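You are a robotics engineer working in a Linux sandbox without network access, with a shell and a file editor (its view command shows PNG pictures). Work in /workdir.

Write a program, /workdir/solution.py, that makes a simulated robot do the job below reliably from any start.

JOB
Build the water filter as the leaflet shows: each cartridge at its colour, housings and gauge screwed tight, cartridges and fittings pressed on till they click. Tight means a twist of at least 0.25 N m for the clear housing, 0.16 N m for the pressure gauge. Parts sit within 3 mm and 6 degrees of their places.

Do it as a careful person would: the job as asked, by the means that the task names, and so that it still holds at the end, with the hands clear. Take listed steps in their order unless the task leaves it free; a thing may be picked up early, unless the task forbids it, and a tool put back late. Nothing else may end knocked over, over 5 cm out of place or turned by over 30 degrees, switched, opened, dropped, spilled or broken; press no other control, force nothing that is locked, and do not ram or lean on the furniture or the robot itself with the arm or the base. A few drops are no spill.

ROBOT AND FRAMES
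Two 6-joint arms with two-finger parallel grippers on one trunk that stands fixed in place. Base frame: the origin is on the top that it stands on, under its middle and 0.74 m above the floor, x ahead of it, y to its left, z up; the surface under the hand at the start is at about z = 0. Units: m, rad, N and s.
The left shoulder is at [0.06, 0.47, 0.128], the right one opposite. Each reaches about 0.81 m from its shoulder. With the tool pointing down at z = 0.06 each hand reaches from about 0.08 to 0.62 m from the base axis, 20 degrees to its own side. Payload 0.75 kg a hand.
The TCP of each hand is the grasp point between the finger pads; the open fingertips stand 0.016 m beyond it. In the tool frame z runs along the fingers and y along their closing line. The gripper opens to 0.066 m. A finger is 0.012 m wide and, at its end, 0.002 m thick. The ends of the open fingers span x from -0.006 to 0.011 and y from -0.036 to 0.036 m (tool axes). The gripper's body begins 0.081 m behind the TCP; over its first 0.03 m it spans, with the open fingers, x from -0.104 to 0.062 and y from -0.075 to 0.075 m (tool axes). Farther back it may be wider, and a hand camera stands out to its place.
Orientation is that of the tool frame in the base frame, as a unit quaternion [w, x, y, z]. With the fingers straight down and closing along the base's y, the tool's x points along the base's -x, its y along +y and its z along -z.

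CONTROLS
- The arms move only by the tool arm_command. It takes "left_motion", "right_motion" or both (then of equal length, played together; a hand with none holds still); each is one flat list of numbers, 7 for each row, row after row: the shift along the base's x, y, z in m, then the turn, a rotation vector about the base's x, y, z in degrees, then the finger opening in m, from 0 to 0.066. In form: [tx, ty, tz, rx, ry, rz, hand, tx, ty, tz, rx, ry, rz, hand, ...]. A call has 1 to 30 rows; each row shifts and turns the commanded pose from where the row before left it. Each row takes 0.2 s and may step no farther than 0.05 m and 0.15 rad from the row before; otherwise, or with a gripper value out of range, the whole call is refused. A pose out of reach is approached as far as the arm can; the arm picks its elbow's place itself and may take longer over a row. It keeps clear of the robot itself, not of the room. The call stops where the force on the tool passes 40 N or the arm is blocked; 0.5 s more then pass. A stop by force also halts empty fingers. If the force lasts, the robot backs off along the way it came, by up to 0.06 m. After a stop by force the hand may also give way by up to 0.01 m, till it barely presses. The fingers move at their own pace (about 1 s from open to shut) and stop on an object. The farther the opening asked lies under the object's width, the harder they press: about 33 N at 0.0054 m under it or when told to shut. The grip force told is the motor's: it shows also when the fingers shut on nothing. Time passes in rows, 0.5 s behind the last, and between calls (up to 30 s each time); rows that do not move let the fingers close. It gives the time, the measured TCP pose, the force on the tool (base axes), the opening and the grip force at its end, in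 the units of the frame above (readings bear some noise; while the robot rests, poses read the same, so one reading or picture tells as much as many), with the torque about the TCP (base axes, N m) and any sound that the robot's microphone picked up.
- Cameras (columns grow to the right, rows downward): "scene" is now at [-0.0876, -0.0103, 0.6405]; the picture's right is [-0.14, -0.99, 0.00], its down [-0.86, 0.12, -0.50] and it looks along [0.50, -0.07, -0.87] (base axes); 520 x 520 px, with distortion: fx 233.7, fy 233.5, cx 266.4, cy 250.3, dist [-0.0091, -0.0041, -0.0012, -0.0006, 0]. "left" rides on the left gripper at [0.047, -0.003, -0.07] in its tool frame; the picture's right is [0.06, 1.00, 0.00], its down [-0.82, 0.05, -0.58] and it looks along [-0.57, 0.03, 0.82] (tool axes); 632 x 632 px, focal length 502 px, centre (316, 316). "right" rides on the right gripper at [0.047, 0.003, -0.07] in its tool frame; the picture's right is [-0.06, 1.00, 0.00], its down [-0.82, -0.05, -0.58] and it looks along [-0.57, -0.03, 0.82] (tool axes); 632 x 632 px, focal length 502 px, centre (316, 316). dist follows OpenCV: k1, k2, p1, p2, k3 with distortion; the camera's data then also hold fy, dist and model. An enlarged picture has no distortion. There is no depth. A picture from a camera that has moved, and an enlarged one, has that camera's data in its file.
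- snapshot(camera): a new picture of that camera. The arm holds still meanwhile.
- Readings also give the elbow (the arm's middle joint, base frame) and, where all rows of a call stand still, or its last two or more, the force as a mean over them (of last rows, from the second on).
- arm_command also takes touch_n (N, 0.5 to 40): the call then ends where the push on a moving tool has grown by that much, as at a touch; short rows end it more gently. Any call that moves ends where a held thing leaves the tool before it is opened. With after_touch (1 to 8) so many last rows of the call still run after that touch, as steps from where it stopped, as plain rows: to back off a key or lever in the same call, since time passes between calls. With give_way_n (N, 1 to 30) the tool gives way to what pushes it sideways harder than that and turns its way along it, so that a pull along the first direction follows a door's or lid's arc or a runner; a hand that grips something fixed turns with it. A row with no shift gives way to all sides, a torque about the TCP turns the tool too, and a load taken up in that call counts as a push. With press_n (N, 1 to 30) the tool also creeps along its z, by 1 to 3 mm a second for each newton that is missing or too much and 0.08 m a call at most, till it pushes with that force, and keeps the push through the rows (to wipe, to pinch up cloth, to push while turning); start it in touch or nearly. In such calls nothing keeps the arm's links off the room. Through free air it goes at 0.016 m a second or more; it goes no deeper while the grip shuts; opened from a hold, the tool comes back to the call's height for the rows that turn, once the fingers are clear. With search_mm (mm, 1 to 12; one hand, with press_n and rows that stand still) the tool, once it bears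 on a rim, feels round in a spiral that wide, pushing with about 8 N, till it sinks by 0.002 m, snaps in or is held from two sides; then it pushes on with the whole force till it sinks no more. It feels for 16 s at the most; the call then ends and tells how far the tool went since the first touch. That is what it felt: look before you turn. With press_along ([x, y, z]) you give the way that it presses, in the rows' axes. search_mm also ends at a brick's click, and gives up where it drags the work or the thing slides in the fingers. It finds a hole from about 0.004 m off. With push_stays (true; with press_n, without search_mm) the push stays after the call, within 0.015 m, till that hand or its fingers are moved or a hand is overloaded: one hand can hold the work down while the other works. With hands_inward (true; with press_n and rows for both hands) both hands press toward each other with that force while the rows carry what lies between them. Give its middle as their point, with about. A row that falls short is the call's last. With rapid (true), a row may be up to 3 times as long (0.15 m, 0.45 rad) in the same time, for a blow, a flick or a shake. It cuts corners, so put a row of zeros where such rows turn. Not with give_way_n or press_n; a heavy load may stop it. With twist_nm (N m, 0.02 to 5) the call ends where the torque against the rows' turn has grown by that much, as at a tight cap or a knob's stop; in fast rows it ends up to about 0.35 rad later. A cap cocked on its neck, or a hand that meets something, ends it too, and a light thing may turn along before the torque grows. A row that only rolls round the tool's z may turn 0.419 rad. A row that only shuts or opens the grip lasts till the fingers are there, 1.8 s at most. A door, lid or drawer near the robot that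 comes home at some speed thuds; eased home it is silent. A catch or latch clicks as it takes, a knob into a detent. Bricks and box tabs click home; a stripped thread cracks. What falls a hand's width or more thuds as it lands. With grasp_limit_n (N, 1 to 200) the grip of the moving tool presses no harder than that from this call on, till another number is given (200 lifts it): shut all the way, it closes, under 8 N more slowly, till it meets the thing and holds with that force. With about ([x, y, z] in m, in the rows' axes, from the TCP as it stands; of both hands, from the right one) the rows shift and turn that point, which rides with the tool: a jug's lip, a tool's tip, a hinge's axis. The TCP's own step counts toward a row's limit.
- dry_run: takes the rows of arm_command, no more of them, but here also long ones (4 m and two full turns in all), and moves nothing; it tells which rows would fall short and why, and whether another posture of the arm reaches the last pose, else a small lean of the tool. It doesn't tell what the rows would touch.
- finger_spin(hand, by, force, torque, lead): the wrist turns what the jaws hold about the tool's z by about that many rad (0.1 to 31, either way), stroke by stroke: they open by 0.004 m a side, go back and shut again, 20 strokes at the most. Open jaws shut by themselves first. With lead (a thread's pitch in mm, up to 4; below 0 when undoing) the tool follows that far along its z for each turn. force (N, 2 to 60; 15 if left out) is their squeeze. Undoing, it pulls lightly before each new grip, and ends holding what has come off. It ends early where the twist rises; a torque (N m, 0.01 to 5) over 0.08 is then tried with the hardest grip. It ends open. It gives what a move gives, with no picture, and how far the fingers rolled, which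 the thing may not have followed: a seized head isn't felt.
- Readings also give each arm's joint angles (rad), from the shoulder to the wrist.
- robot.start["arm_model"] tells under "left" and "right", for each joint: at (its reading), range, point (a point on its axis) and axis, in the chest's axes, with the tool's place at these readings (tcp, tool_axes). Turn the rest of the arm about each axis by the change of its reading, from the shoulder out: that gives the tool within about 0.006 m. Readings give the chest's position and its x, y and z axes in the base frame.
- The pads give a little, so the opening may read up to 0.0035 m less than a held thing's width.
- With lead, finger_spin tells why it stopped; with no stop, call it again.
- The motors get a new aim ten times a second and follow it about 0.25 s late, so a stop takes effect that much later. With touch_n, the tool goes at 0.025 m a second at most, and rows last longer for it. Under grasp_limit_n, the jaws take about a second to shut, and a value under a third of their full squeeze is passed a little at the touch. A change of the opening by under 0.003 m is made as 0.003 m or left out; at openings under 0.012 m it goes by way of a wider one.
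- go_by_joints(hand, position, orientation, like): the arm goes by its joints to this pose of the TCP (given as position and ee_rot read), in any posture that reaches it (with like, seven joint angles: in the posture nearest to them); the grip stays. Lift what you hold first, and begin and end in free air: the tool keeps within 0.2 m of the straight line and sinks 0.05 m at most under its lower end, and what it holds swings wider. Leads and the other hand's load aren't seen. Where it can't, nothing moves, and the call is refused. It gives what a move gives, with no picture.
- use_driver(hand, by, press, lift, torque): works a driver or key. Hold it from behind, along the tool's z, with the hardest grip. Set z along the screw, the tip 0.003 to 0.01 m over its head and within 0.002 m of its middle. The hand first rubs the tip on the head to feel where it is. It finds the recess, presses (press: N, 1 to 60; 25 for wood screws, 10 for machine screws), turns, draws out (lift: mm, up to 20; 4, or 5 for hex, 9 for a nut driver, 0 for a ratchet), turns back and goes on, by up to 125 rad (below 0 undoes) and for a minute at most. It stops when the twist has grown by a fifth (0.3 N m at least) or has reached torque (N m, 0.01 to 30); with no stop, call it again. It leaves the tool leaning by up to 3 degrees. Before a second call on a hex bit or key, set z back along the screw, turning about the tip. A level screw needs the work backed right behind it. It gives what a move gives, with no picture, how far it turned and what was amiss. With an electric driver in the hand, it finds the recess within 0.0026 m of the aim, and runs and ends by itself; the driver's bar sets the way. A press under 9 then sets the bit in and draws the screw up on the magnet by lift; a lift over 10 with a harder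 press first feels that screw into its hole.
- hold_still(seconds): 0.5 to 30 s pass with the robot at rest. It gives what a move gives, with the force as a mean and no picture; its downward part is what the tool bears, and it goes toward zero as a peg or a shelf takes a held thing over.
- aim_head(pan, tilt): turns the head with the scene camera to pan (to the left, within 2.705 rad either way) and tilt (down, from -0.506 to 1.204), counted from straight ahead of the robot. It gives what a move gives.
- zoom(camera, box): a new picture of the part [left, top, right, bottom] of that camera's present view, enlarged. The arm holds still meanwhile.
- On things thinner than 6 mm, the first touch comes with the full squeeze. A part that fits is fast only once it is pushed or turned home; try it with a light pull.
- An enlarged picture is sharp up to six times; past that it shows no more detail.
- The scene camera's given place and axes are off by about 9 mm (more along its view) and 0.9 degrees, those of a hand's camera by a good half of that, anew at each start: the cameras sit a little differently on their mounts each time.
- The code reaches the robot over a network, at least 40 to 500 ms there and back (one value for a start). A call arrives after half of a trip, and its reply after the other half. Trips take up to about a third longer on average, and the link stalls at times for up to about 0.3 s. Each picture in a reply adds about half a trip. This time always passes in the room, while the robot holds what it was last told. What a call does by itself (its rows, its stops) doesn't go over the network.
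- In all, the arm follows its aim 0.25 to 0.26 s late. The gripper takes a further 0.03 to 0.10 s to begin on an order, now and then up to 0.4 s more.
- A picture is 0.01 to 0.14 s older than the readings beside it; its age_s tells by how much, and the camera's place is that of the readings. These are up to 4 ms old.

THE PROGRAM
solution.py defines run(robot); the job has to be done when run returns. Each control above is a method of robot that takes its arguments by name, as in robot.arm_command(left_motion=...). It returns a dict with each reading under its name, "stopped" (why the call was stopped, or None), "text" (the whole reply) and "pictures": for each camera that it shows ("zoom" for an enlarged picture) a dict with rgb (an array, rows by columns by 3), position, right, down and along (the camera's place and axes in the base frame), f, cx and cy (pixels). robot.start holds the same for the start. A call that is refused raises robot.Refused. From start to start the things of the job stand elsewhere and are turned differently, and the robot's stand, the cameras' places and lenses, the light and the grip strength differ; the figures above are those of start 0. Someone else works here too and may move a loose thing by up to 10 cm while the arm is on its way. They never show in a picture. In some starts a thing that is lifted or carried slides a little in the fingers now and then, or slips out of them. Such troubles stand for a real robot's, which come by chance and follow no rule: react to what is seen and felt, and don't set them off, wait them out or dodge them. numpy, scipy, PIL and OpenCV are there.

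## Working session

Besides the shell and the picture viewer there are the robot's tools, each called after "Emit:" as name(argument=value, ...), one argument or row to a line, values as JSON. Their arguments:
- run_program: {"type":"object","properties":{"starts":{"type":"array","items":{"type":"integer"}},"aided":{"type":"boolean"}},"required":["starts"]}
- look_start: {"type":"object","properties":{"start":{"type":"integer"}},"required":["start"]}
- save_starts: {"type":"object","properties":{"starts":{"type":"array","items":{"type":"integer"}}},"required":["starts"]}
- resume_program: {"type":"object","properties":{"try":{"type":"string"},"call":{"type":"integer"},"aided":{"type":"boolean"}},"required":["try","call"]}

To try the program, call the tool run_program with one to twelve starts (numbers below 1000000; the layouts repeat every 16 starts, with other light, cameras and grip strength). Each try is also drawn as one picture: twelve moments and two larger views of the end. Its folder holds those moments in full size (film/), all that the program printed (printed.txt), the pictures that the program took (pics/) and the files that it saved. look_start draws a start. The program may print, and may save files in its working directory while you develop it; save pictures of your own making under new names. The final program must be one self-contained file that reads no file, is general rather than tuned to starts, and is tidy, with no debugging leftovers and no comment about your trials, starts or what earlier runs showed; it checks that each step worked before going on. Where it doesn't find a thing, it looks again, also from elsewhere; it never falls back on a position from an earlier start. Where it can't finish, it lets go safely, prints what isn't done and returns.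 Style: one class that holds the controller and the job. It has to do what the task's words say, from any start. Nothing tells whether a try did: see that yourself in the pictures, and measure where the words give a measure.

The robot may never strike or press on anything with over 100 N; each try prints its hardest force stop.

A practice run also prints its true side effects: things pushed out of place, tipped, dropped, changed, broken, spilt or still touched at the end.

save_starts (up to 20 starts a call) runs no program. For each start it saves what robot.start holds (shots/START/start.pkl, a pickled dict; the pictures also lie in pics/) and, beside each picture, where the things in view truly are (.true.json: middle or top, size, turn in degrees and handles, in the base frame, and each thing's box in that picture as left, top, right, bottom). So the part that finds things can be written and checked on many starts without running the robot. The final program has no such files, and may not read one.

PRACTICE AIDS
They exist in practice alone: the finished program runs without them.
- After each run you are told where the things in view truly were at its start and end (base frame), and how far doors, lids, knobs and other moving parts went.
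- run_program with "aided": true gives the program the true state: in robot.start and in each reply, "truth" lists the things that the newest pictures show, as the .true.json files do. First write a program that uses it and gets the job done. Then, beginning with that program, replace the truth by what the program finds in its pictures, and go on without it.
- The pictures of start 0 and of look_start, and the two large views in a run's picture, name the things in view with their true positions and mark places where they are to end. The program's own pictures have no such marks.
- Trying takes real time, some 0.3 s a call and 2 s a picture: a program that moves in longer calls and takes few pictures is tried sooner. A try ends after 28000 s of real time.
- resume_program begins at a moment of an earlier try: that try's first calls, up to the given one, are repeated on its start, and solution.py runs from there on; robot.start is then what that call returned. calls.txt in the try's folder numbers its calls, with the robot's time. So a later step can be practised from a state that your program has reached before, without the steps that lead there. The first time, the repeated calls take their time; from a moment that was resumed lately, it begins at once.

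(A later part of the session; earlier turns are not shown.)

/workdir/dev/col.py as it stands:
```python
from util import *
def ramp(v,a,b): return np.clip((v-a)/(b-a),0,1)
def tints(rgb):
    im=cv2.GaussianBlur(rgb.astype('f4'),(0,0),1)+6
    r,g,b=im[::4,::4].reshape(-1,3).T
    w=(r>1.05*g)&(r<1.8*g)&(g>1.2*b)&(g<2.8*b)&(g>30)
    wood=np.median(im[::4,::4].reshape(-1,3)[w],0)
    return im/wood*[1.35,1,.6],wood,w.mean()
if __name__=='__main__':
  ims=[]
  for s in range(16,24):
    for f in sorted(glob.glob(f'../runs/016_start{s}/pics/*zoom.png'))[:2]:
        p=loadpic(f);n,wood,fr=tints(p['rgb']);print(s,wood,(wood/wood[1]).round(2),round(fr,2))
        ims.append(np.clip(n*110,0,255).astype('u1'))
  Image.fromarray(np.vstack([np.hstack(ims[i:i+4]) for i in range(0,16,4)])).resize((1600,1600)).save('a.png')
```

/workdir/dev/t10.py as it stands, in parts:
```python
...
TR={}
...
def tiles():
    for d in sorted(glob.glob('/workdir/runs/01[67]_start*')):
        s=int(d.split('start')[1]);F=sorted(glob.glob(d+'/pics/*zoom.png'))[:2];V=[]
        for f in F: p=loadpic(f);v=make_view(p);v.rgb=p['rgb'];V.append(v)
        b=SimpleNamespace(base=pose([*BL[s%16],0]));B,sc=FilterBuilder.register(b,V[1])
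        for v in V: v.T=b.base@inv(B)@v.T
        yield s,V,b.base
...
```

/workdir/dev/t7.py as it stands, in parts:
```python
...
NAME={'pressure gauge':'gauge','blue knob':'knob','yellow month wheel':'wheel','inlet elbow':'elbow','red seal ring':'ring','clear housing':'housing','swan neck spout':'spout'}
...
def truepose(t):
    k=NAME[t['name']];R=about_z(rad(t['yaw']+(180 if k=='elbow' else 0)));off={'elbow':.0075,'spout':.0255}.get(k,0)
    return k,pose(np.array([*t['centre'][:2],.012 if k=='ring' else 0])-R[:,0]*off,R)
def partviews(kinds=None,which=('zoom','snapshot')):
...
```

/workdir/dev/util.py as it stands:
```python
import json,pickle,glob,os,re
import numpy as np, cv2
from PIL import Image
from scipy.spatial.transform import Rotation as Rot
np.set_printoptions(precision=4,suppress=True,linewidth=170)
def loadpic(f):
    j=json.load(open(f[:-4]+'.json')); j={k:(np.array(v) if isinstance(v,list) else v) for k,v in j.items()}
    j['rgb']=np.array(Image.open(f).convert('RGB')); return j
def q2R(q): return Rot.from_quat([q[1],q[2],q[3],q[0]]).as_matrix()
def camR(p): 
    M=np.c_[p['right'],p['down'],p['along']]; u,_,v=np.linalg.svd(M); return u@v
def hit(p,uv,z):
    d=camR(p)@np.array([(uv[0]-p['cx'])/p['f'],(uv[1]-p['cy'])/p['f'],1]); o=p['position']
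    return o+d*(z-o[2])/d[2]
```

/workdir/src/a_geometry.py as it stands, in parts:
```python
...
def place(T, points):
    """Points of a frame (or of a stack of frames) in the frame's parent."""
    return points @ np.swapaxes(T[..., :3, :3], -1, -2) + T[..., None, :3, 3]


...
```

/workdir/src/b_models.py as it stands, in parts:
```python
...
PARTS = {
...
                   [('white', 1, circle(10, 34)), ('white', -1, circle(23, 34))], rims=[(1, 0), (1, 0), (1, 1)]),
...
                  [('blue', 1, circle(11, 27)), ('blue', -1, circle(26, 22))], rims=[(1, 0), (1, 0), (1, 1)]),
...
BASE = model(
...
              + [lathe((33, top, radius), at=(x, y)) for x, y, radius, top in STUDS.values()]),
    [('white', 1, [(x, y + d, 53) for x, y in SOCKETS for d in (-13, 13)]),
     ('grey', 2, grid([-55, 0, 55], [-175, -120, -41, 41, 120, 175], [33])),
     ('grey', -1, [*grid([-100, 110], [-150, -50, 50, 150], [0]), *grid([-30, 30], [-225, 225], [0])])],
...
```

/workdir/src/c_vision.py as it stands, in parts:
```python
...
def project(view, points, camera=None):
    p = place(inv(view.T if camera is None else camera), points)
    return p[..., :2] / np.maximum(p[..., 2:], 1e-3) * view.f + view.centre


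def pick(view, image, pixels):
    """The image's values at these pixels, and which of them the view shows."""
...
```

```bash
cd /workdir; cat > dev/t11.py <<'E'
from t10 import *
from col import tints as nt
import matplotlib
E
cat > dev/t11.py <<'E'
from t10 import *
from col import tints as nt
S={}
def add(v,k,T):
    n=nt(v.rgb)[0] if not hasattr(v,'n') else v.n;v.n=n
    for j,(t,w,P) in enumerate(PARTS[k].marks):
        if w>0:
            c,ok=pick(v,n,project(v,place(T,P)))
            if ok.all(): S.setdefault(k+str(j),[]).append(np.median(c,0))
for s,V,B in tiles():
    for v in V:
        for t in TR[s%16]:
            if t['name'] in NAME: add(v,*truepose(t))
        c,ok=pick(v,v.n,project(v,np.c_[np.random.rand(300)*.3+.1,np.random.rand(300)*.8-.4,np.zeros(300)]));r,g,b=c[ok].T;w=(b/r<.62)&(r/g<1.7)&(r>g);S.setdefault('wood',[]).extend(c[ok][w])
        c,ok=pick(v,v.n,project(v,place(B,BASE.marks[1][2])));S.setdefault('plate',[]).append(np.median(c[ok],0))
for s,v,k,T in partviews(which=('snapshot',)): add(v,k,T)
for k in sorted(S):
    r,g,b=np.array(S[k]).T;q=lambda x:' '.join(f'{a:.2f}' for a in np.percentile(x,[1,8,50,92,99]))
    print(f'{k:17s}{len(r):4d} g {q(g)} | b/r {q(b/r)} | r/g {q(r/g)} | g/b {q(g/b)}')
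E
python3 dev/t11.py
```

```text
black cartridge0   23 g 0.14 0.15 0.22 0.48 0.75 | b/r 0.31 0.33 0.49 0.98 1.08 | r/g 0.93 1.00 1.34 1.46 1.50 | g/b 0.91 1.04 1.52 2.02 2.28
black cartridge1   20 g 0.36 0.41 0.56 0.73 0.75 | b/r 0.51 0.64 0.77 0.90 0.94 | r/g 1.02 1.06 1.11 1.21 1.28 | g/b 0.98 1.06 1.16 1.30 1.55
elbow0             28 g 1.07 1.27 1.44 1.78 2.12 | b/r 0.70 0.78 0.84 0.97 1.01 | r/g 1.00 1.04 1.07 1.11 1.15 | g/b 0.96 0.99 1.10 1.19 1.25
elbow1             29 g 0.49 0.60 1.11 1.58 1.84 | b/r 0.54 0.66 0.84 0.98 1.04 | r/g 0.99 1.01 1.06 1.19 1.24 | g/b 0.97 0.99 1.12 1.28 1.50
gauge0             22 g 1.64 1.86 2.15 2.36 2.48 | b/r 0.73 0.74 0.80 0.91 0.98 | r/g 1.04 1.05 1.09 1.11 1.12 | g/b 0.97 1.04 1.14 1.22 1.22
green cartridge0   28 g 0.52 0.64 0.91 1.73 2.14 | b/r 1.05 1.22 1.77 2.36 2.43 | r/g 0.20 0.20 0.28 0.49 0.50 | g/b 1.47 1.62 2.07 2.48 2.86
green cartridge1   27 g 1.13 1.39 1.56 1.84 2.12 | b/r 0.82 0.86 1.21 1.49 1.85 | r/g 0.33 0.40 0.48 0.72 0.78 | g/b 1.39 1.48 1.64 1.78 1.88
housing0           45 g 1.60 1.96 2.28 2.66 3.17 | b/r 0.68 0.72 0.82 0.95 1.04 | r/g 1.02 1.04 1.08 1.12 1.16 | g/b 0.93 0.98 1.13 1.24 1.28
knob0              22 g 0.79 0.81 0.97 1.28 1.48 | b/r 1.37 2.00 2.78 4.54 5.28 | r/g 0.32 0.39 0.54 0.69 0.88 | g/b 0.51 0.57 0.67 0.76 0.86
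plate              26 g 1.01 1.02 1.22 1.31 1.37 | b/r 0.83 0.88 0.98 1.13 1.18 | r/g 0.94 0.96 0.99 1.03 1.06 | g/b 0.88 0.92 1.02 1.12 1.13
ring0              89 g 0.36 0.47 0.59 0.72 0.82 | b/r 0.10 0.12 0.16 0.26 0.31 | r/g 2.25 2.43 3.02 3.26 3.44 | g/b 1.40 1.57 2.03 2.59 3.07
spout0             17 g 0.80 0.84 1.25 1.70 2.20 | b/r 0.56 0.59 0.72 0.85 0.89 | r/g 1.06 1.08 1.11 1.26 1.28 | g/b 1.04 1.10 1.24 1.38 1.41
wheel0             26 g 1.12 1.52 1.75 2.19 2.32 | b/r 0.04 0.07 0.12 0.35 0.39 | r/g 1.20 1.25 1.30 1.34 1.36 | g/b 2.04 2.31 6.34 11.56 19.11
white cartridge0   27 g 0.84 0.92 1.48 2.50 2.74 | b/r 0.58 0.60 0.72 0.88 0.95 | r/g 1.03 1.05 1.13 1.21 1.22 | g/b 1.02 1.06 1.24 1.39 1.42
white cartridge1   26 g 1.74 1.85 2.23 2.82 2.83 | b/r 0.69 0.71 0.80 0.90 0.91 | r/g 1.04 1.05 1.10 1.12 1.15 | g/b 1.04 1.06 1.16 1.25 1.29
wood             3057 g 0.34 0.69 1.03 1.31 1.50 | b/r 0.21 0.32 0.45 0.52 0.58 | r/g 1.23 1.29 1.35 1.43 1.50 | g/b 1.38 1.48 1.65 2.22 3.14
```

```bash
cd /workdir && ls && ls src dev && wc -l src/* dev/*.py
```

```text
dev
pics
runs
shots
solution.py
src
start0
dev:
D17.pkl
G.pkl
a.png
b.png
c.png
c2.pkl
cal1.py
cal17.pkl
cal2.py
cal3.py
cal4.py
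cal5.py
col.py
core.py
edge.py
harness.py
hyst.py
hyst2.py
kin.py
lag.py
lib.py
lib0.py
lib1.py
lib2.py
lib3.py
m0.png
m1.png
meas.py
mont.py
t1.py
t10.py
t11.py
t2.py
t3.py
t4.py
t5.py
t6.py
t7.py
t8.py
t9.py
t_000_left.png
t_000_right.png
t_078_right.png
t_081_right.png
t_083_right.png
t_086_right.png
t_088_right.png
t_091_right.png
t_093_right.png
t_095_right.png
t_098_right.png
t_100_right.png
t_103_right.png
t_105_right.png
t_107_right.png
t_109_right.png
t_112_right.png
t_114_right.png
t_118_left.png
t_120_left.png
t_123_left.png
t_125_left.png
t_128_left.png
t_130_left.png
t_132_left.png
t_135_left.png
t_137_left.png
t_139_left.png
t_142_left.png
t_144_left.png
t_146_left.png
t_149_left.png
t_151_left.png
t_153_left.png
tab.py
tab.txt
test.py
tq.py
util.py

src:
a_geometry.py
b_models.py
c_vision.py
d_arm.py
e_seeing.py
  184 src/a_geometry.py
   63 src/b_models.py
  189 src/c_vision.py
  101 src/d_arm.py
   44 src/e_seeing.py
   25 dev/cal1.py
   23 dev/cal2.py
   29 dev/cal3.py
   19 dev/cal4.py
   36 dev/cal5.py
   15 dev/col.py
   98 dev/core.py
   91 dev/edge.py
   20 dev/harness.py
   13 dev/hyst.py
    8 dev/hyst2.py
   11 dev/kin.py
   16 dev/lag.py
   32 dev/lib.py
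   43 dev/lib0.py
   66 dev/lib1.py
   35 dev/lib2.py
   14 dev/lib3.py
   27 dev/meas.py
   11 dev/mont.py
   12 dev/t1.py
   32 dev/t10.py
   19 dev/t11.py
    6 dev/t2.py
   28 dev/t3.py
    9 dev/t4.py
   22 dev/t5.py
   23 dev/t6.py
   29 dev/t7.py
   26 dev/t8.py
   27 dev/t9.py
   12 dev/tab.py
   33 dev/test.py
   31 dev/tq.py
   14 dev/util.py
 1536 total
```

```bash
cd /workdir && cat src/a_geometry.py src/b_models.py
```

```text
"""Builds the three-stage water filter with both arms."""
import itertools
from types import SimpleNamespace

import cv2
import numpy as np
from scipy.ndimage import map_coordinates, maximum_filter
from scipy.optimize import least_squares
from scipy.spatial.transform import Rotation

rad, norm = np.radians, np.linalg.norm
X, Y, Z = np.eye(3)


# ---------------------------------------------------------------- geometry

def turn(vector):
    return Rotation.from_rotvec(vector).as_matrix()


def pose(position=(0, 0, 0), axes=np.eye(3)):
    T = np.eye(4)
    T[:3, :3], T[:3, 3] = axes, position
    return T


def inv(T):
    return pose(-T[:3, 3] @ T[:3, :3], T[:3, :3].T)


def place(T, points):
    """Points of a frame (or of a stack of frames) in the frame's parent."""
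    return points @ np.swapaxes(T[..., :3, :3], -1, -2) + T[..., None, :3, 3]


def shifted(T, shift):
    return pose(T[:3, 3] + shift, T[:3, :3])


def turned(T, centre, vector):
    R = turn(vector)
    return pose(centre + R @ (T[:3, 3] - centre), R @ T[:3, :3])


def nudged(T, steps, axes=np.eye(3)):
    """T shifted and turned about its origin by each row of steps, given in these axes."""
    steps = np.asarray(steps, float)
    out = np.broadcast_to(T, steps.shape[:-1] + (4, 4)).copy()
    out[..., :3, :3] = turn(steps[..., 3:] @ axes.T) @ T[:3, :3]
    out[..., :3, 3] += steps[..., :3] @ axes.T
    return out


def heading(vector):
    return np.arctan2(vector[1], vector[0])


def wrap(angle):
    return (angle + np.pi) % (2 * np.pi) - np.pi


def lean(T):
    return np.arccos(np.clip(T[2, 2], -1, 1))


def circle(radius, z=0.0, count=8):
    a = np.arange(count) * 2 * np.pi / count
    return np.c_[radius * np.cos(a), radius * np.sin(a), np.full(count, z)]


def grid(*axes):
    return np.array(list(itertools.product(*axes)), float)


# A shape is an array of cone frustums, one a row: end a, end b, radius at a, radius at b, bore.

def lathe(*sections, at=(0, 0), bore=0):
    """Upright frustums from (z0, z1, r0[, r1]) in mm."""
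    return np.array([[*at, s[0], *at, s[1], s[2], s[-1], bore] for s in sections]) / 1000


def pipe(points, radius):
    """Cylinders along a line of points in mm."""
    return np.array([[*a, *b, radius, radius, 0] for a, b in zip(points, points[1:])]) / 1000


def moved(T, shape):
    return np.c_[place(T, shape[:, :3]), place(T, shape[:, 3:6]), shape[:, 6:]]


def gap_to_shape(points, shape):
    """Signed distance from each point to the shape."""
    length = norm(shape[:, 3:6] - shape[:, :3], axis=1)
    d = points[..., None, :] - shape[:, :3]
    along = np.einsum('...ij,ij->...i', d, shape[:, 3:6] - shape[:, :3]) / length
    off = np.sqrt(np.maximum(np.einsum('...i,...i', d, d) - along ** 2, 0))
    side = off - shape[:, 6] - (shape[:, 7] - shape[:, 6]) * np.clip(along / length, 0, 1)
    side = np.maximum(side, np.where(shape[:, 8] > 0, shape[:, 8] - off, -1))
    end = np.maximum(-along, along - length)
    return (np.hypot(np.maximum(side, 0), np.maximum(end, 0)) + np.minimum(np.maximum(side, end), 0)).min(-1)


def gap_to_box(points, T, half):
    d = abs(place(inv(T), points) - half * Z) - half
    return norm(np.maximum(d, 0), axis=-1) + np.minimum(d.max(-1), 0)


# ---------------------------------------------------------------- the arms

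UPPER_ARM, CRANK, FOREARM, WRIST = np.hypot(0.06, 0.3), np.arctan2(0.06, 0.3), 0.3, 0.1997
REACH = 0.598
PLAY = rad([0.12, 0.68, 0.38, 0.2, 0.27, 0.08])
WIDEST = 0.066


def about_y(a):
    return np.array([[np.cos(a), 0, np.sin(a)], [0, 1, 0], [-np.sin(a), 0, np.cos(a)]])


def about_z(a):
    return np.array([[np.cos(a), -np.sin(a), 0], [np.sin(a), np.cos(a), 0], [0, 0, 1]])


def elbow_of(arm, q):
    return place(arm.stand, UPPER_ARM * about_z(arm.side * q[0]) @ about_y(q[1] + CRANK)[:, 2])[0]


def forward(arm, q):
    forearm = arm.stand[:3, :3] @ about_z(arm.side * q[0]) @ about_y(q[1] + q[2])
    R = forearm @ about_z(arm.side * q[3]) @ about_y(q[4]) @ about_z(arm.side * q[5])
    return pose(elbow_of(arm, q) + FOREARM * forearm[:, 2] + WRIST * R[:, 2], R)


def stretch(arm, T):
    return norm(T[:3, 3] - WRIST * T[:3, 2] - arm.stand[:3, 3])


def inverse(arm, T):
    T = inv(arm.stand) @ T
    w = T[:3, 3] - WRIST * T[:3, 2]
    bend = np.arccos(np.clip((w @ w - UPPER_ARM ** 2 - FOREARM ** 2) / (2 * UPPER_ARM * FOREARM), -1, 0.9995))
    rise = np.arctan2(norm(w[:2]), w[2]) - np.arctan2(FOREARM * np.sin(bend), UPPER_ARM + FOREARM * np.cos(bend))
    M = (about_z(heading(w)) @ about_y(rise + bend)).T @ T[:3, :3]
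    return np.array([arm.side * heading(w), rise - CRANK, bend + CRANK, arm.side * np.arctan2(M[1, 2], M[0, 2]),
                     np.arccos(np.clip(M[2, 2], -1, 1)), arm.side * np.arctan2(M[2, 1], -M[2, 0])])


def joint_path(arm, q, goals, step):
    """Joint angles from q on, along straight lines of the TCP through the goals."""
    path = [q]
    for goal in goals:
        q, end = path[-1], inverse(arm, goal)
        start = forward(arm, q)[:3, 3]
        count = int(np.ceil(max(norm(goal[:3, 3] - start) / step, abs(end - q).max() / 0.13, 1e-3)))
        path += [inverse(arm, pose(start + (goal[:3, 3] - start) * t, forward(arm, q + (end - q) * t)[:3, :3]))
                 for t in np.arange(1, count + 1) / count]
    return path


def tool_pose(position, yaw, tilt=0.0):
    """Fingers down, closing across yaw, their tips leaning toward yaw by tilt."""
    return pose(position, about_z(yaw) @ about_y(np.pi - tilt))


def bearing(arm, position):
    return heading(position - arm.stand[:3, 3])


def finger_points(opening, side):
    """Points on one finger, in the tool frame."""
    back = np.array([-16, -8, 0, 10, 20, 30, 40, 55, 75])
    width = np.interp(back, [-16, 0, 20, 45, 55], [7, 12, 18, 26, 20])
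    outer = np.interp(back, [-16, 0, 20, 40, 55], [3, 9, 19, 27, 30])
    return np.array([[x * w, side * (500 * opening + y), -b] for b, w, o in zip(back, width, outer)
                     for x in (-1, 0, 1) for y in (0, o)]) / 1000


PALM = np.vstack([grid([-22, 22], np.linspace(-76, 76, 9), [-75, -100]), grid([-35, 0, 35], [-20, 0, 20], [-75]),
                  grid([40, 62], [-12, 12], [-70, -95]), grid([-110, -85, -60], [-30, 0, 30], [-95, -140]),
                  circle(35, -130), circle(35, -170), circle(35, -210)]) / 1000


def hand_points(opening):
    return np.vstack([finger_points(opening, 1), finger_points(opening, -1), PALM])


# ---------------------------------------------------------------- the parts (mm; z up from each one's foot)

def model(shape, marks, rims=None, lines=np.zeros((0, 6)), round=True, **facts):
    """Marks are (colour, weight, points); rims tell which ends of each frustum show as an edge."""
    return SimpleNamespace(shape=shape, lines=lines, round=round, rims=rims or [(True, True)] * len(shape),
                           marks=[(tint, weight, np.array(points) / 1000) for tint, weight, points in marks], **facts)


def axis_points(*heights):
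    return [(0, 0, z) for z in heights]


def border(x, y, z, way):
    """Points and directions round a rectangle; an edge shows to an eye on the left of its direction."""
    corners = np.array([[x, y, z], [-x, y, z], [-x, -y, z], [x, -y, z]])[::way] / 1000
    return np.array([[*a + (b - a) * t, *(b - a) / norm(b - a)] for a, b in zip(corners, np.roll(corners, -1, 0))
                     for t in np.linspace(0, 1, int(norm(b - a) / 0.008))[1:-1]])


def cartridge(tint):
    return model(lathe((0, 86.2, 18), (86.2, 88, 18, 16.4)),
                 [(tint, 1, axis_points(10, 25, 40, 55)), (tint, 1, circle(11, 88)), (tint, -1, circle(25, 88))], rims=[(1, 0), (1, 1)])


NECK = [(x, 0, z) for x, z in [(0, 34.4), (0, 110), (2.5, 120), (7.5, 127.5), (15.5, 133), (25, 136), (36, 136.8),
                               (47, 135), (56.5, 128.5), (62, 118.5), (63, 108), (63, 98)]]
PARTS = {
    'gauge': model(lathe((0, 14, 10.5), (14, 32, 20), (32, 34, 20, 17.3)),
                   [('white', 1, circle(10, 34)), ('white', -1, circle(23, 34))], rims=[(1, 0), (1, 0), (1, 1)]),
    'knob': model(lathe((0, 13, 11.5), (13, 24.5, 16.5), (24.5, 27, 16.5, 14.5)),
                  [('blue', 1, circle(11, 27)), ('blue', -1, circle(26, 22))], rims=[(1, 0), (1, 0), (1, 1)]),
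    'wheel': model(lathe((0, 11.7, 15), (11.7, 13, 15, 13.9)),
                   [('yellow', 1, circle(7, 13)), ('yellow', -1, circle(23, 10))], rims=[(1, 0), (1, 1)]),
    'elbow': model(np.vstack([lathe((0, 15, 12.5), (15, 31.7, 10.6), (31.7, 35.8, 10.6, 6.5)),
                              pipe([(5, 0, 25), (23.8, 0, 25)], 8.6), pipe([(23.8, 0, 25), (27.8, 0, 25)], 6.8)]),
                   [('grey', 1, circle(6, 34)), ('grey', 0.5, axis_points(8, 20)), ('grey', -1, circle(38, 20))],
                   rims=[(1, 1), (0, 0), (1, 1), (0, 1), (0, 1)], round=False),
    'ring': model(lathe((0.7, 5.3, 28.4), bore=22.2),
                  [('red', 1, circle(25.5, 4, 16)), ('red', -1, circle(10, 4))]),
    'white cartridge': cartridge('white'),
    'black cartridge': cartridge('black'),
    'green cartridge': cartridge('green'),
    'housing': model(lathe((0, 18.5, 27.5), (18.5, 110, 26.4), (110, 124.5, 27.5), (124.5, 128, 27.5, 24)),
                     [('white', 1, circle(20, 128)), ('white', -1, circle(45, 128))], rims=[(1, 1), (0, 0), (1, 0), (1, 0)]),
    'spout': model(np.vstack([lathe((0, 28.7, 16), (28.7, 34.4, 16, 11)), pipe(NECK, 4)]),
                   [('grey', 1, circle(9, 34)), ('grey', -1, circle(26, 30))],
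                   rims=[(1, 0), (1, 1)] + [(0, 0)] * 10 + [(0, 1)], round=False),
}

PLATE = np.array([0.07, 0.19, 0.0165])
SOCKETS = [(20, 82), (20, 0), (20, -82)]
STUDS = {'gauge': (-38, 152, 4.1, 44.8), 'elbow': (35, 158, 4.7, 45.5), 'wheel': (-46, 0, 3, 39.3),
         'knob': (-38, -152, 3.9, 45.5), 'spout': (35, -158, 5.8, 45.7)}
BASE = model(
    np.vstack([lathe((33, 52, 21.7), (52, 53, 21.7, 20.9), (53, 68.2, 5), at=at) for at in SOCKETS]
              + [lathe((33, top, radius), at=(x, y)) for x, y, radius, top in STUDS.values()]),
    [('white', 1, [(x, y + d, 53) for x, y in SOCKETS for d in (-13, 13)]),
     ('grey', 2, grid([-55, 0, 55], [-175, -120, -41, 41, 120, 175], [33])),
     ('grey', -1, [*grid([-100, 110], [-150, -50, 50, 150], [0]), *grid([-30, 30], [-225, 225], [0])])],
    rims=[(1, 0), (1, 0), (0, 1)] * 3 + [(0, 1)] * 5,
    lines=np.vstack([border(69.1, 189.1, 30.5, 1), border(69.4, 189.5, 1.9, -1)]))
```

```bash
cd /workdir && cat src/c_vision.py src/d_arm.py
```

```text
# ---------------------------------------------------------------- pictures

def ramp(value, low, high):
    return np.clip((value - low) / (high - low), 0, 1)


def blur(image, sigma):
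    return cv2.GaussianBlur(image, (0, 0), sigma)


def tints(rgb):
    """How much each pixel looks like each colour, with the wooden top as the colour reference."""
    image = blur(rgb, 1) + 6
    sample = image[::4, ::4].reshape(-1, 3)
    r, g, b = sample.T
    wood = sample[(r > 1.05 * g) & (r < 1.8 * g) & (g > 1.2 * b) & (g < 2.8 * b) & (g > 30)]
    reference = np.median(wood, 0) if len(wood) > 300 else np.array([135, 100, 60])
    r, g, b = np.moveaxis(image / reference * [1.35, 1, 0.6], 2, 0).astype('f4')
    red, green, blue = ramp(r / g, 1.7, 2.2), ramp(g / np.maximum(r, b), 1.15, 1.35), ramp(b / r, 1.5, 2.0)
    grey = ramp(b / r, 0.58, 0.72) * (1 - green) * (1 - blue)
    return dict(red=red, green=green, blue=blue, grey=grey, white=grey * ramp(b, 0.75, 1.15),
                black=ramp(b / r, 0.5, 0.62) * ramp(g, 1.25, 0.8) * (1 - green) * (1 - blue),
                yellow=ramp(g / b, 2.2, 2.9) * ramp(r / g, 1.6, 1.4))


def make_view(picture):
    rgb = picture['rgb'].astype('f4')
    u, _, v = np.linalg.svd(np.c_[picture['right'], picture['down'], picture['along']])
    shade = np.log(blur(rgb, 0.7) + 25)
    gx, gy = cv2.Sobel(shade, -1, 1, 0) / 8, cv2.Sobel(shade, -1, 0, 1) / 8
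    return SimpleNamespace(T=pose(picture['position'], u @ v), f=picture['f'], shade=shade, tints=tints(rgb),
                           grains={}, centre=np.array([picture['cx'], picture['cy']]), open=np.ones(rgb.shape[:2], 'u1'),
                           tensor=np.stack([gx * gx - gy * gy, 2 * gx * gy, gx * gx + gy * gy], -1).sum(2))


def project(view, points, camera=None):
    p = place(inv(view.T if camera is None else camera), points)
    return p[..., :2] / np.maximum(p[..., 2:], 1e-3) * view.f + view.centre


def pick(view, image, pixels):
    """The image's values at these pixels, and which of them the view shows."""
    height, width = view.open.shape
    u, v = np.rint(pixels[..., 0]).astype(int), np.rint(pixels[..., 1]).astype(int)
    inside = (u > 1) & (u < width - 2) & (v > 1) & (v < height - 2)
    u, v = u.clip(0, width - 1), v.clip(0, height - 1)
    return image[v, u], inside & (view.open[v, u] > 0)


def in_sight(points, eye, shape):
    way = (eye - points) / norm(eye - points, axis=1)[:, None]
    probes = points[:, None] + np.geomspace(0.001, 0.16, 22)[:, None] * way[:, None]
    return gap_to_shape(probes, shape).min(1) > -0.0002


def outline(model, eye, others=None):
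    """Points and directions of the edges that a model shows to an eye, all in the model's frame."""
    lines = model.lines[(np.cross(Z, model.lines[:, 3:]) * (eye - model.lines[:, :3])).sum(1) > 0]
    points, ways = [lines[:, :3]], [lines[:, 3:]]
    for (*ends, ra, rb, bore), rims in zip(model.shape, model.rims):
        a, b = np.reshape(ends, (2, 3))
        length = norm(b - a)
        axis = (b - a) / length
        front = eye - a - (eye - a) @ axis * axis
        distance = norm(front)
        front, beside = front / distance, np.cross(axis, front / distance)
        for centre, radius in itertools.compress([(a, ra), (b, rb), (b, bore)], [*rims, bore > 0]):
            out = circle(1, count=int(np.clip(radius * 2200, 12, 48))) @ [front, beside, axis]
            points.append(centre + radius * out)
            ways.append(np.cross(axis, out))
        graze = (ra + (rb - ra) * ((eye - a) @ axis) / length) / distance
        if abs(graze) < 0.95:
            count = int(np.ceil(length / 0.004))
            for side in (-1, 1):
                out = graze * front + side * np.sqrt(1 - graze ** 2) * beside
                run = b - a + (rb - ra) * out
                points.append(a + ra * out + np.outer((np.arange(count) + 0.5) / count, run))
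                ways.append(np.tile(run / norm(run), (count, 1)))
    points, ways = np.vstack(points), np.vstack(ways)
    seen = in_sight(points, eye, model.shape if others is None else np.vstack([model.shape, others]))
    return points[seen], ways[seen]


def edges_of(view, model, T, others=None):
    back = inv(T)
    return outline(model, place(back, view.T[:3, 3])[0], None if others is None else moved(back, others))


def across(view, points, ways):
    """Where edge points show in the picture, and the edges' normals there."""
    pixels = project(view, points)
    way = project(view, points + 1e-4 * ways) - pixels
    return pixels, way[..., ::-1] * [1, -1] / np.maximum(norm(way, axis=-1, keepdims=True), 1e-9)


def edge_score(view, edges, poses, sigma):
    """For each pose, from -1 to 1: how well the picture's edges run along the model's."""
    sigma = 2 ** (round(2 * np.log2(sigma)) / 2)
    if sigma not in view.grains:
        tensor = blur(view.tensor, sigma)
        view.grains[sigma] = tensor[..., :2] / (tensor[..., 2:] + 0.002 / sigma)
    points, ways = edges
    pixels, n = across(view, place(poses, points), ways @ np.swapaxes(poses[..., :3, :3], -1, -2))
    found, shown = pick(view, view.grains[sigma], pixels)
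    agree = found[..., 0] * (n[..., 0] ** 2 - n[..., 1] ** 2) + found[..., 1] * 2 * n[..., 0] * n[..., 1]
    return (agree * shown).sum(-1) / np.maximum(shown.sum(-1), max(12, len(points) / 4))


def colour_score(view, model, poses):
    """For each pose, up to 1: how well the picture's colours match the model's."""
    total = weights = 0
    for tint, weight, points in model.marks:
        found, shown = pick(view, view.tints[tint], project(view, place(poses, points)))
        total = total + weight * (found * shown).mean(-1)
        weights = weights + max(weight, 0) * np.maximum(shown.mean(-1), 0.4)
    return total / weights


def search(view, model, T, spans, axes=np.eye(3), others=None):
    """The pose within spans of T (three shifts, three turns) that matches the view best, and its score."""
    spans = np.array(spans, float)
    lever = np.r_[1, 1, 1, [norm(model.shape[:, :6].reshape(-1, 3), axis=1).max() + 0.01] * 3]
    pixel = norm(T[:3, 3] - view.T[:3, 3]) / view.f
    step = 1.5 * pixel
    while np.prod(2 * np.ceil(spans * lever / step) + 1) > 3000:
        step *= 1.2
    while True:
        counts = np.ceil(spans * lever / step).astype(int)
        poses = nudged(T, grid(*[np.linspace(-s, s, 2 * n + 1) for s, n in zip(spans, counts)]), axes)
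        score = edge_score(view, edges_of(view, model, T, others), poses, max(0.5 * step / pixel, 1))
        score = score + 0.5 * colour_score(view, model, poses) - 0.5
        T = poses[score.argmax()]
        if step < 1.6 * pixel:
            return T, score.max()
        spans, step = np.minimum(spans, 1.2 * step / lever), max(step / 2.5, 1.5 * pixel)


def match(view, model, T, width, others=None):
    """The model's edge points that have a picture edge within width pixels, with its place and normal."""
    points, ways = edges_of(view, model, T, others)
    pixels, n = across(view, place(T, points), ways @ T[:3, :3].T)
    offsets = np.arange(-width - 1, width + 1.1, 0.5)
    probes = pixels[:, None] + offsets[:, None] * n[:, None]
    values = np.stack([map_coordinates(view.shade[..., c], probes.T[::-1], order=1, mode='nearest').T
                       for c in range(3)], -1)
    slope = norm(values[:, 2:] - values[:, :-2], axis=-1)
    peak = (slope[:, 1:-1] >= slope[:, :-2]) & (slope[:, 1:-1] > slope[:, 2:])
    k = (peak * slope[:, 1:-1] * np.exp(-(offsets[2:-2] / (width + 0.5)) ** 2)).argmax(1)
    rows = np.arange(len(k))
    low, top, high = (slope[rows, k + i] for i in range(3))
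    offset = offsets[k + 2] + 0.25 * (low - high) / np.minimum(low - 2 * top + high, -1e-6)
    good = peak[rows, k] & (top > 0.03) & pick(view, view.open, probes)[1].all(1)
    return points[good], (pixels + offset[:, None] * n)[good], n[good]


def misfit(view, matches, T, camera=None):
    points, pixels, normals = matches
    return ((project(view, place(T, points), camera) - pixels) * normals).sum(1)


def refine(view, model, T, spreads, axes=np.eye(3), others=None, widths=(4, 3, 2)):
    """T moved onto the picture's edges; spreads tell how far it may be off in each of the six ways."""
    spreads, x = np.array(spreads, float), np.zeros(6)
    for width in widths:
        matches = match(view, model, nudged(T, x * spreads, axes), width, others)
        x = least_squares(lambda x: np.r_[misfit(view, matches, nudged(T, x * spreads, axes)), x],
                          x, loss='cauchy', f_scale=width / 3).x
    return nudged(T, x * spreads, axes)


def spot(view, model, area, z=0.0, peaks=6):
    """Places in the area (x0, x1, y0, y1) where the view shows the part upright at height z, best first."""
    xs, ys = np.arange(area[0], area[1], 0.005), np.arange(area[2], area[3], 0.005)
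    poses = np.tile(pose([0, 0, z]), (len(xs), len(ys), 1, 1))
    poses[..., 0, 3], poses[..., 1, 3] = xs[:, None], ys
    colour = blur(colour_score(view, model, poses), 0.7)
    tops = np.flatnonzero((colour == maximum_filter(colour, 7)) & (colour > 0.2))
    found = []
    for T in poses.reshape(-1, 4, 4)[tops[np.argsort(-colour.flat[tops])[:peaks]]]:
        if not model.round:
            tries = [nudged(nudged(T, [0, 0, 0, 0, 0, yaw]), grid(*[np.linspace(-0.008, 0.008, 9)] * 2, *[[0]] * 4))
                     for yaw in np.arange(0, 6.28, 0.21)]
            sigma = max(0.0012 * view.f / norm(T[:3, 3] - view.T[:3, 3]), 1)
            scores = [edge_score(view, edges_of(view, model, t[40]), t, sigma) for t in tries]
            T = np.concatenate(tries)[np.argmax(scores)]
        found.append(search(view, model, T, [0.01, 0.01, 0, 0, 0, 0] if model.round else [0.003, 0.003, 0, 0, 0, 0.15]))
    return sorted(found, key=lambda item: -item[1])


# ---------------------------------------------------------------- the robot at work

class Setback(Exception):
    """A step did not go as planned."""


class FilterBuilder:
    def __init__(self, robot):
        self.robot = robot
        self.reading = dict(robot.start)
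        self.arms = [self.new_arm('left', -1), self.new_arm('right', 1)]
        self.scene_fix = np.eye(4)
        self.base = None
        self.parts = []

    def new_arm(self, hand, side):
        """An arm's state: `told` is the arm as its readings have it, `errors` its calibration."""
        stand = pose([0.06, -0.47 * side, 0.128])
        arm = SimpleNamespace(hand=hand, side=side, stand=stand, told=SimpleNamespace(side=side, stand=stand),
                              errors=np.zeros((3, 6)), opening=WIDEST, load=None, hold=None)
        self.forget_aim(arm)
        return arm

    # ------------------------------------------------------------ moving

    def call(self, control, **arguments):
        reply = getattr(self.robot, control)(**arguments)
        self.reading.update(reply)
        return reply

    def read(self, arm):
        return pose(self.reading[arm.hand + '_position'],
                    Rotation.from_quat(np.roll(self.reading[arm.hand + '_ee_rot'], -1)).as_matrix())

    def joints(self, arm):
        return inverse(arm.told, self.read(arm)) + arm.errors[0]

    def tool(self, arm):
        return forward(arm, self.joints(arm))

    def width(self, arm):
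        return self.reading[arm.hand + '_grip_width']

    def forget_aim(self, arm):
        arm.aim, arm.bias = self.read(arm), np.zeros(6)

    def send(self, arm, rows, **options):
        """Plays rows; a stop, a short row or a press leaves the robot's aim where the hand is."""
        for i in range(0, len(rows), 30):
            reply = self.call('arm_command', **{arm.hand + '_motion': np.ravel(rows[i:i + 30]).tolist()}, **options)
            reply['stopped'] = reply['stopped'] or ('out of reach' if 'out of reach' in reply['text'] else None)
            if reply['stopped'] or 'press_n' in options:
                self.forget_aim(arm)
                break
        return reply

    def wait(self, arm, rows=1, **options):
        return self.send(arm, [[0] * 6 + [arm.opening]] * rows, **options)

    def fingers(self, arm, opening):
        arm.opening = opening
        self.wait(arm)

    def lag(self, arm):
        return inverse(arm.told, arm.aim) - inverse(arm.told, self.read(arm))

    def move(self, arm, *goals, step=0.04, **options):
        """Moves through the goals, leading each joint by its sag and by its friction play."""
        path = joint_path(arm, self.joints(arm), goals, step)
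        if step > 0.008:
            path[-1:] = [path[-2] + (path[-1] - path[-2]) * t for t in (0.55, 0.88, 1)]
        lag, rows = self.lag(arm), []
        for before, q in zip(path, path[1:]):
            way = q - before
            lag = lag + (arm.bias + np.sign(way) * PLAY - lag) * ramp(abs(way), 0, rad(0.06)) ** 2
            aim = forward(arm.told, q - arm.errors[0] + lag)
            shift = aim[:3, 3] - arm.aim[:3, 3]
            spin = Rotation.from_matrix(aim[:3, :3] @ arm.aim[:3, :3].T).as_rotvec()
            count = int(np.ceil(max(norm(shift) / 0.0495, norm(spin) / 0.148, 1e-3)))
            rows += [[*shift / count, *np.degrees(spin) / count, arm.opening]] * count
            arm.aim = aim
        stopped = self.send(arm, rows, **options)['stopped']
        if stopped and 'touch_n' not in options:
            raise Setback(f'the {arm.hand} arm stopped: {stopped}')
        lag = self.lag(arm)
        arm.bias = np.clip(arm.bias, lag - PLAY, lag + PLAY)
        if step <= 0.008 and not stopped:
            sliding = (self.joints(arm) - path[0]) * np.sign(way) > rad(0.1)
            arm.bias[sliding] = (lag - np.sign(way) * PLAY)[sliding]
        return stopped

    def settle(self, arm, goal, tolerance=0.001, tries=4):
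        """Creeps to the goal till the readings agree with it; gives the error that is left."""
        for _ in range(tries):
            self.move(arm, goal, step=0.004)
            error = self.tool(arm)[:3, 3] - goal[:3, 3]
            if norm(error * [1, 1, 0.6]) < tolerance:
                break
        return error
```

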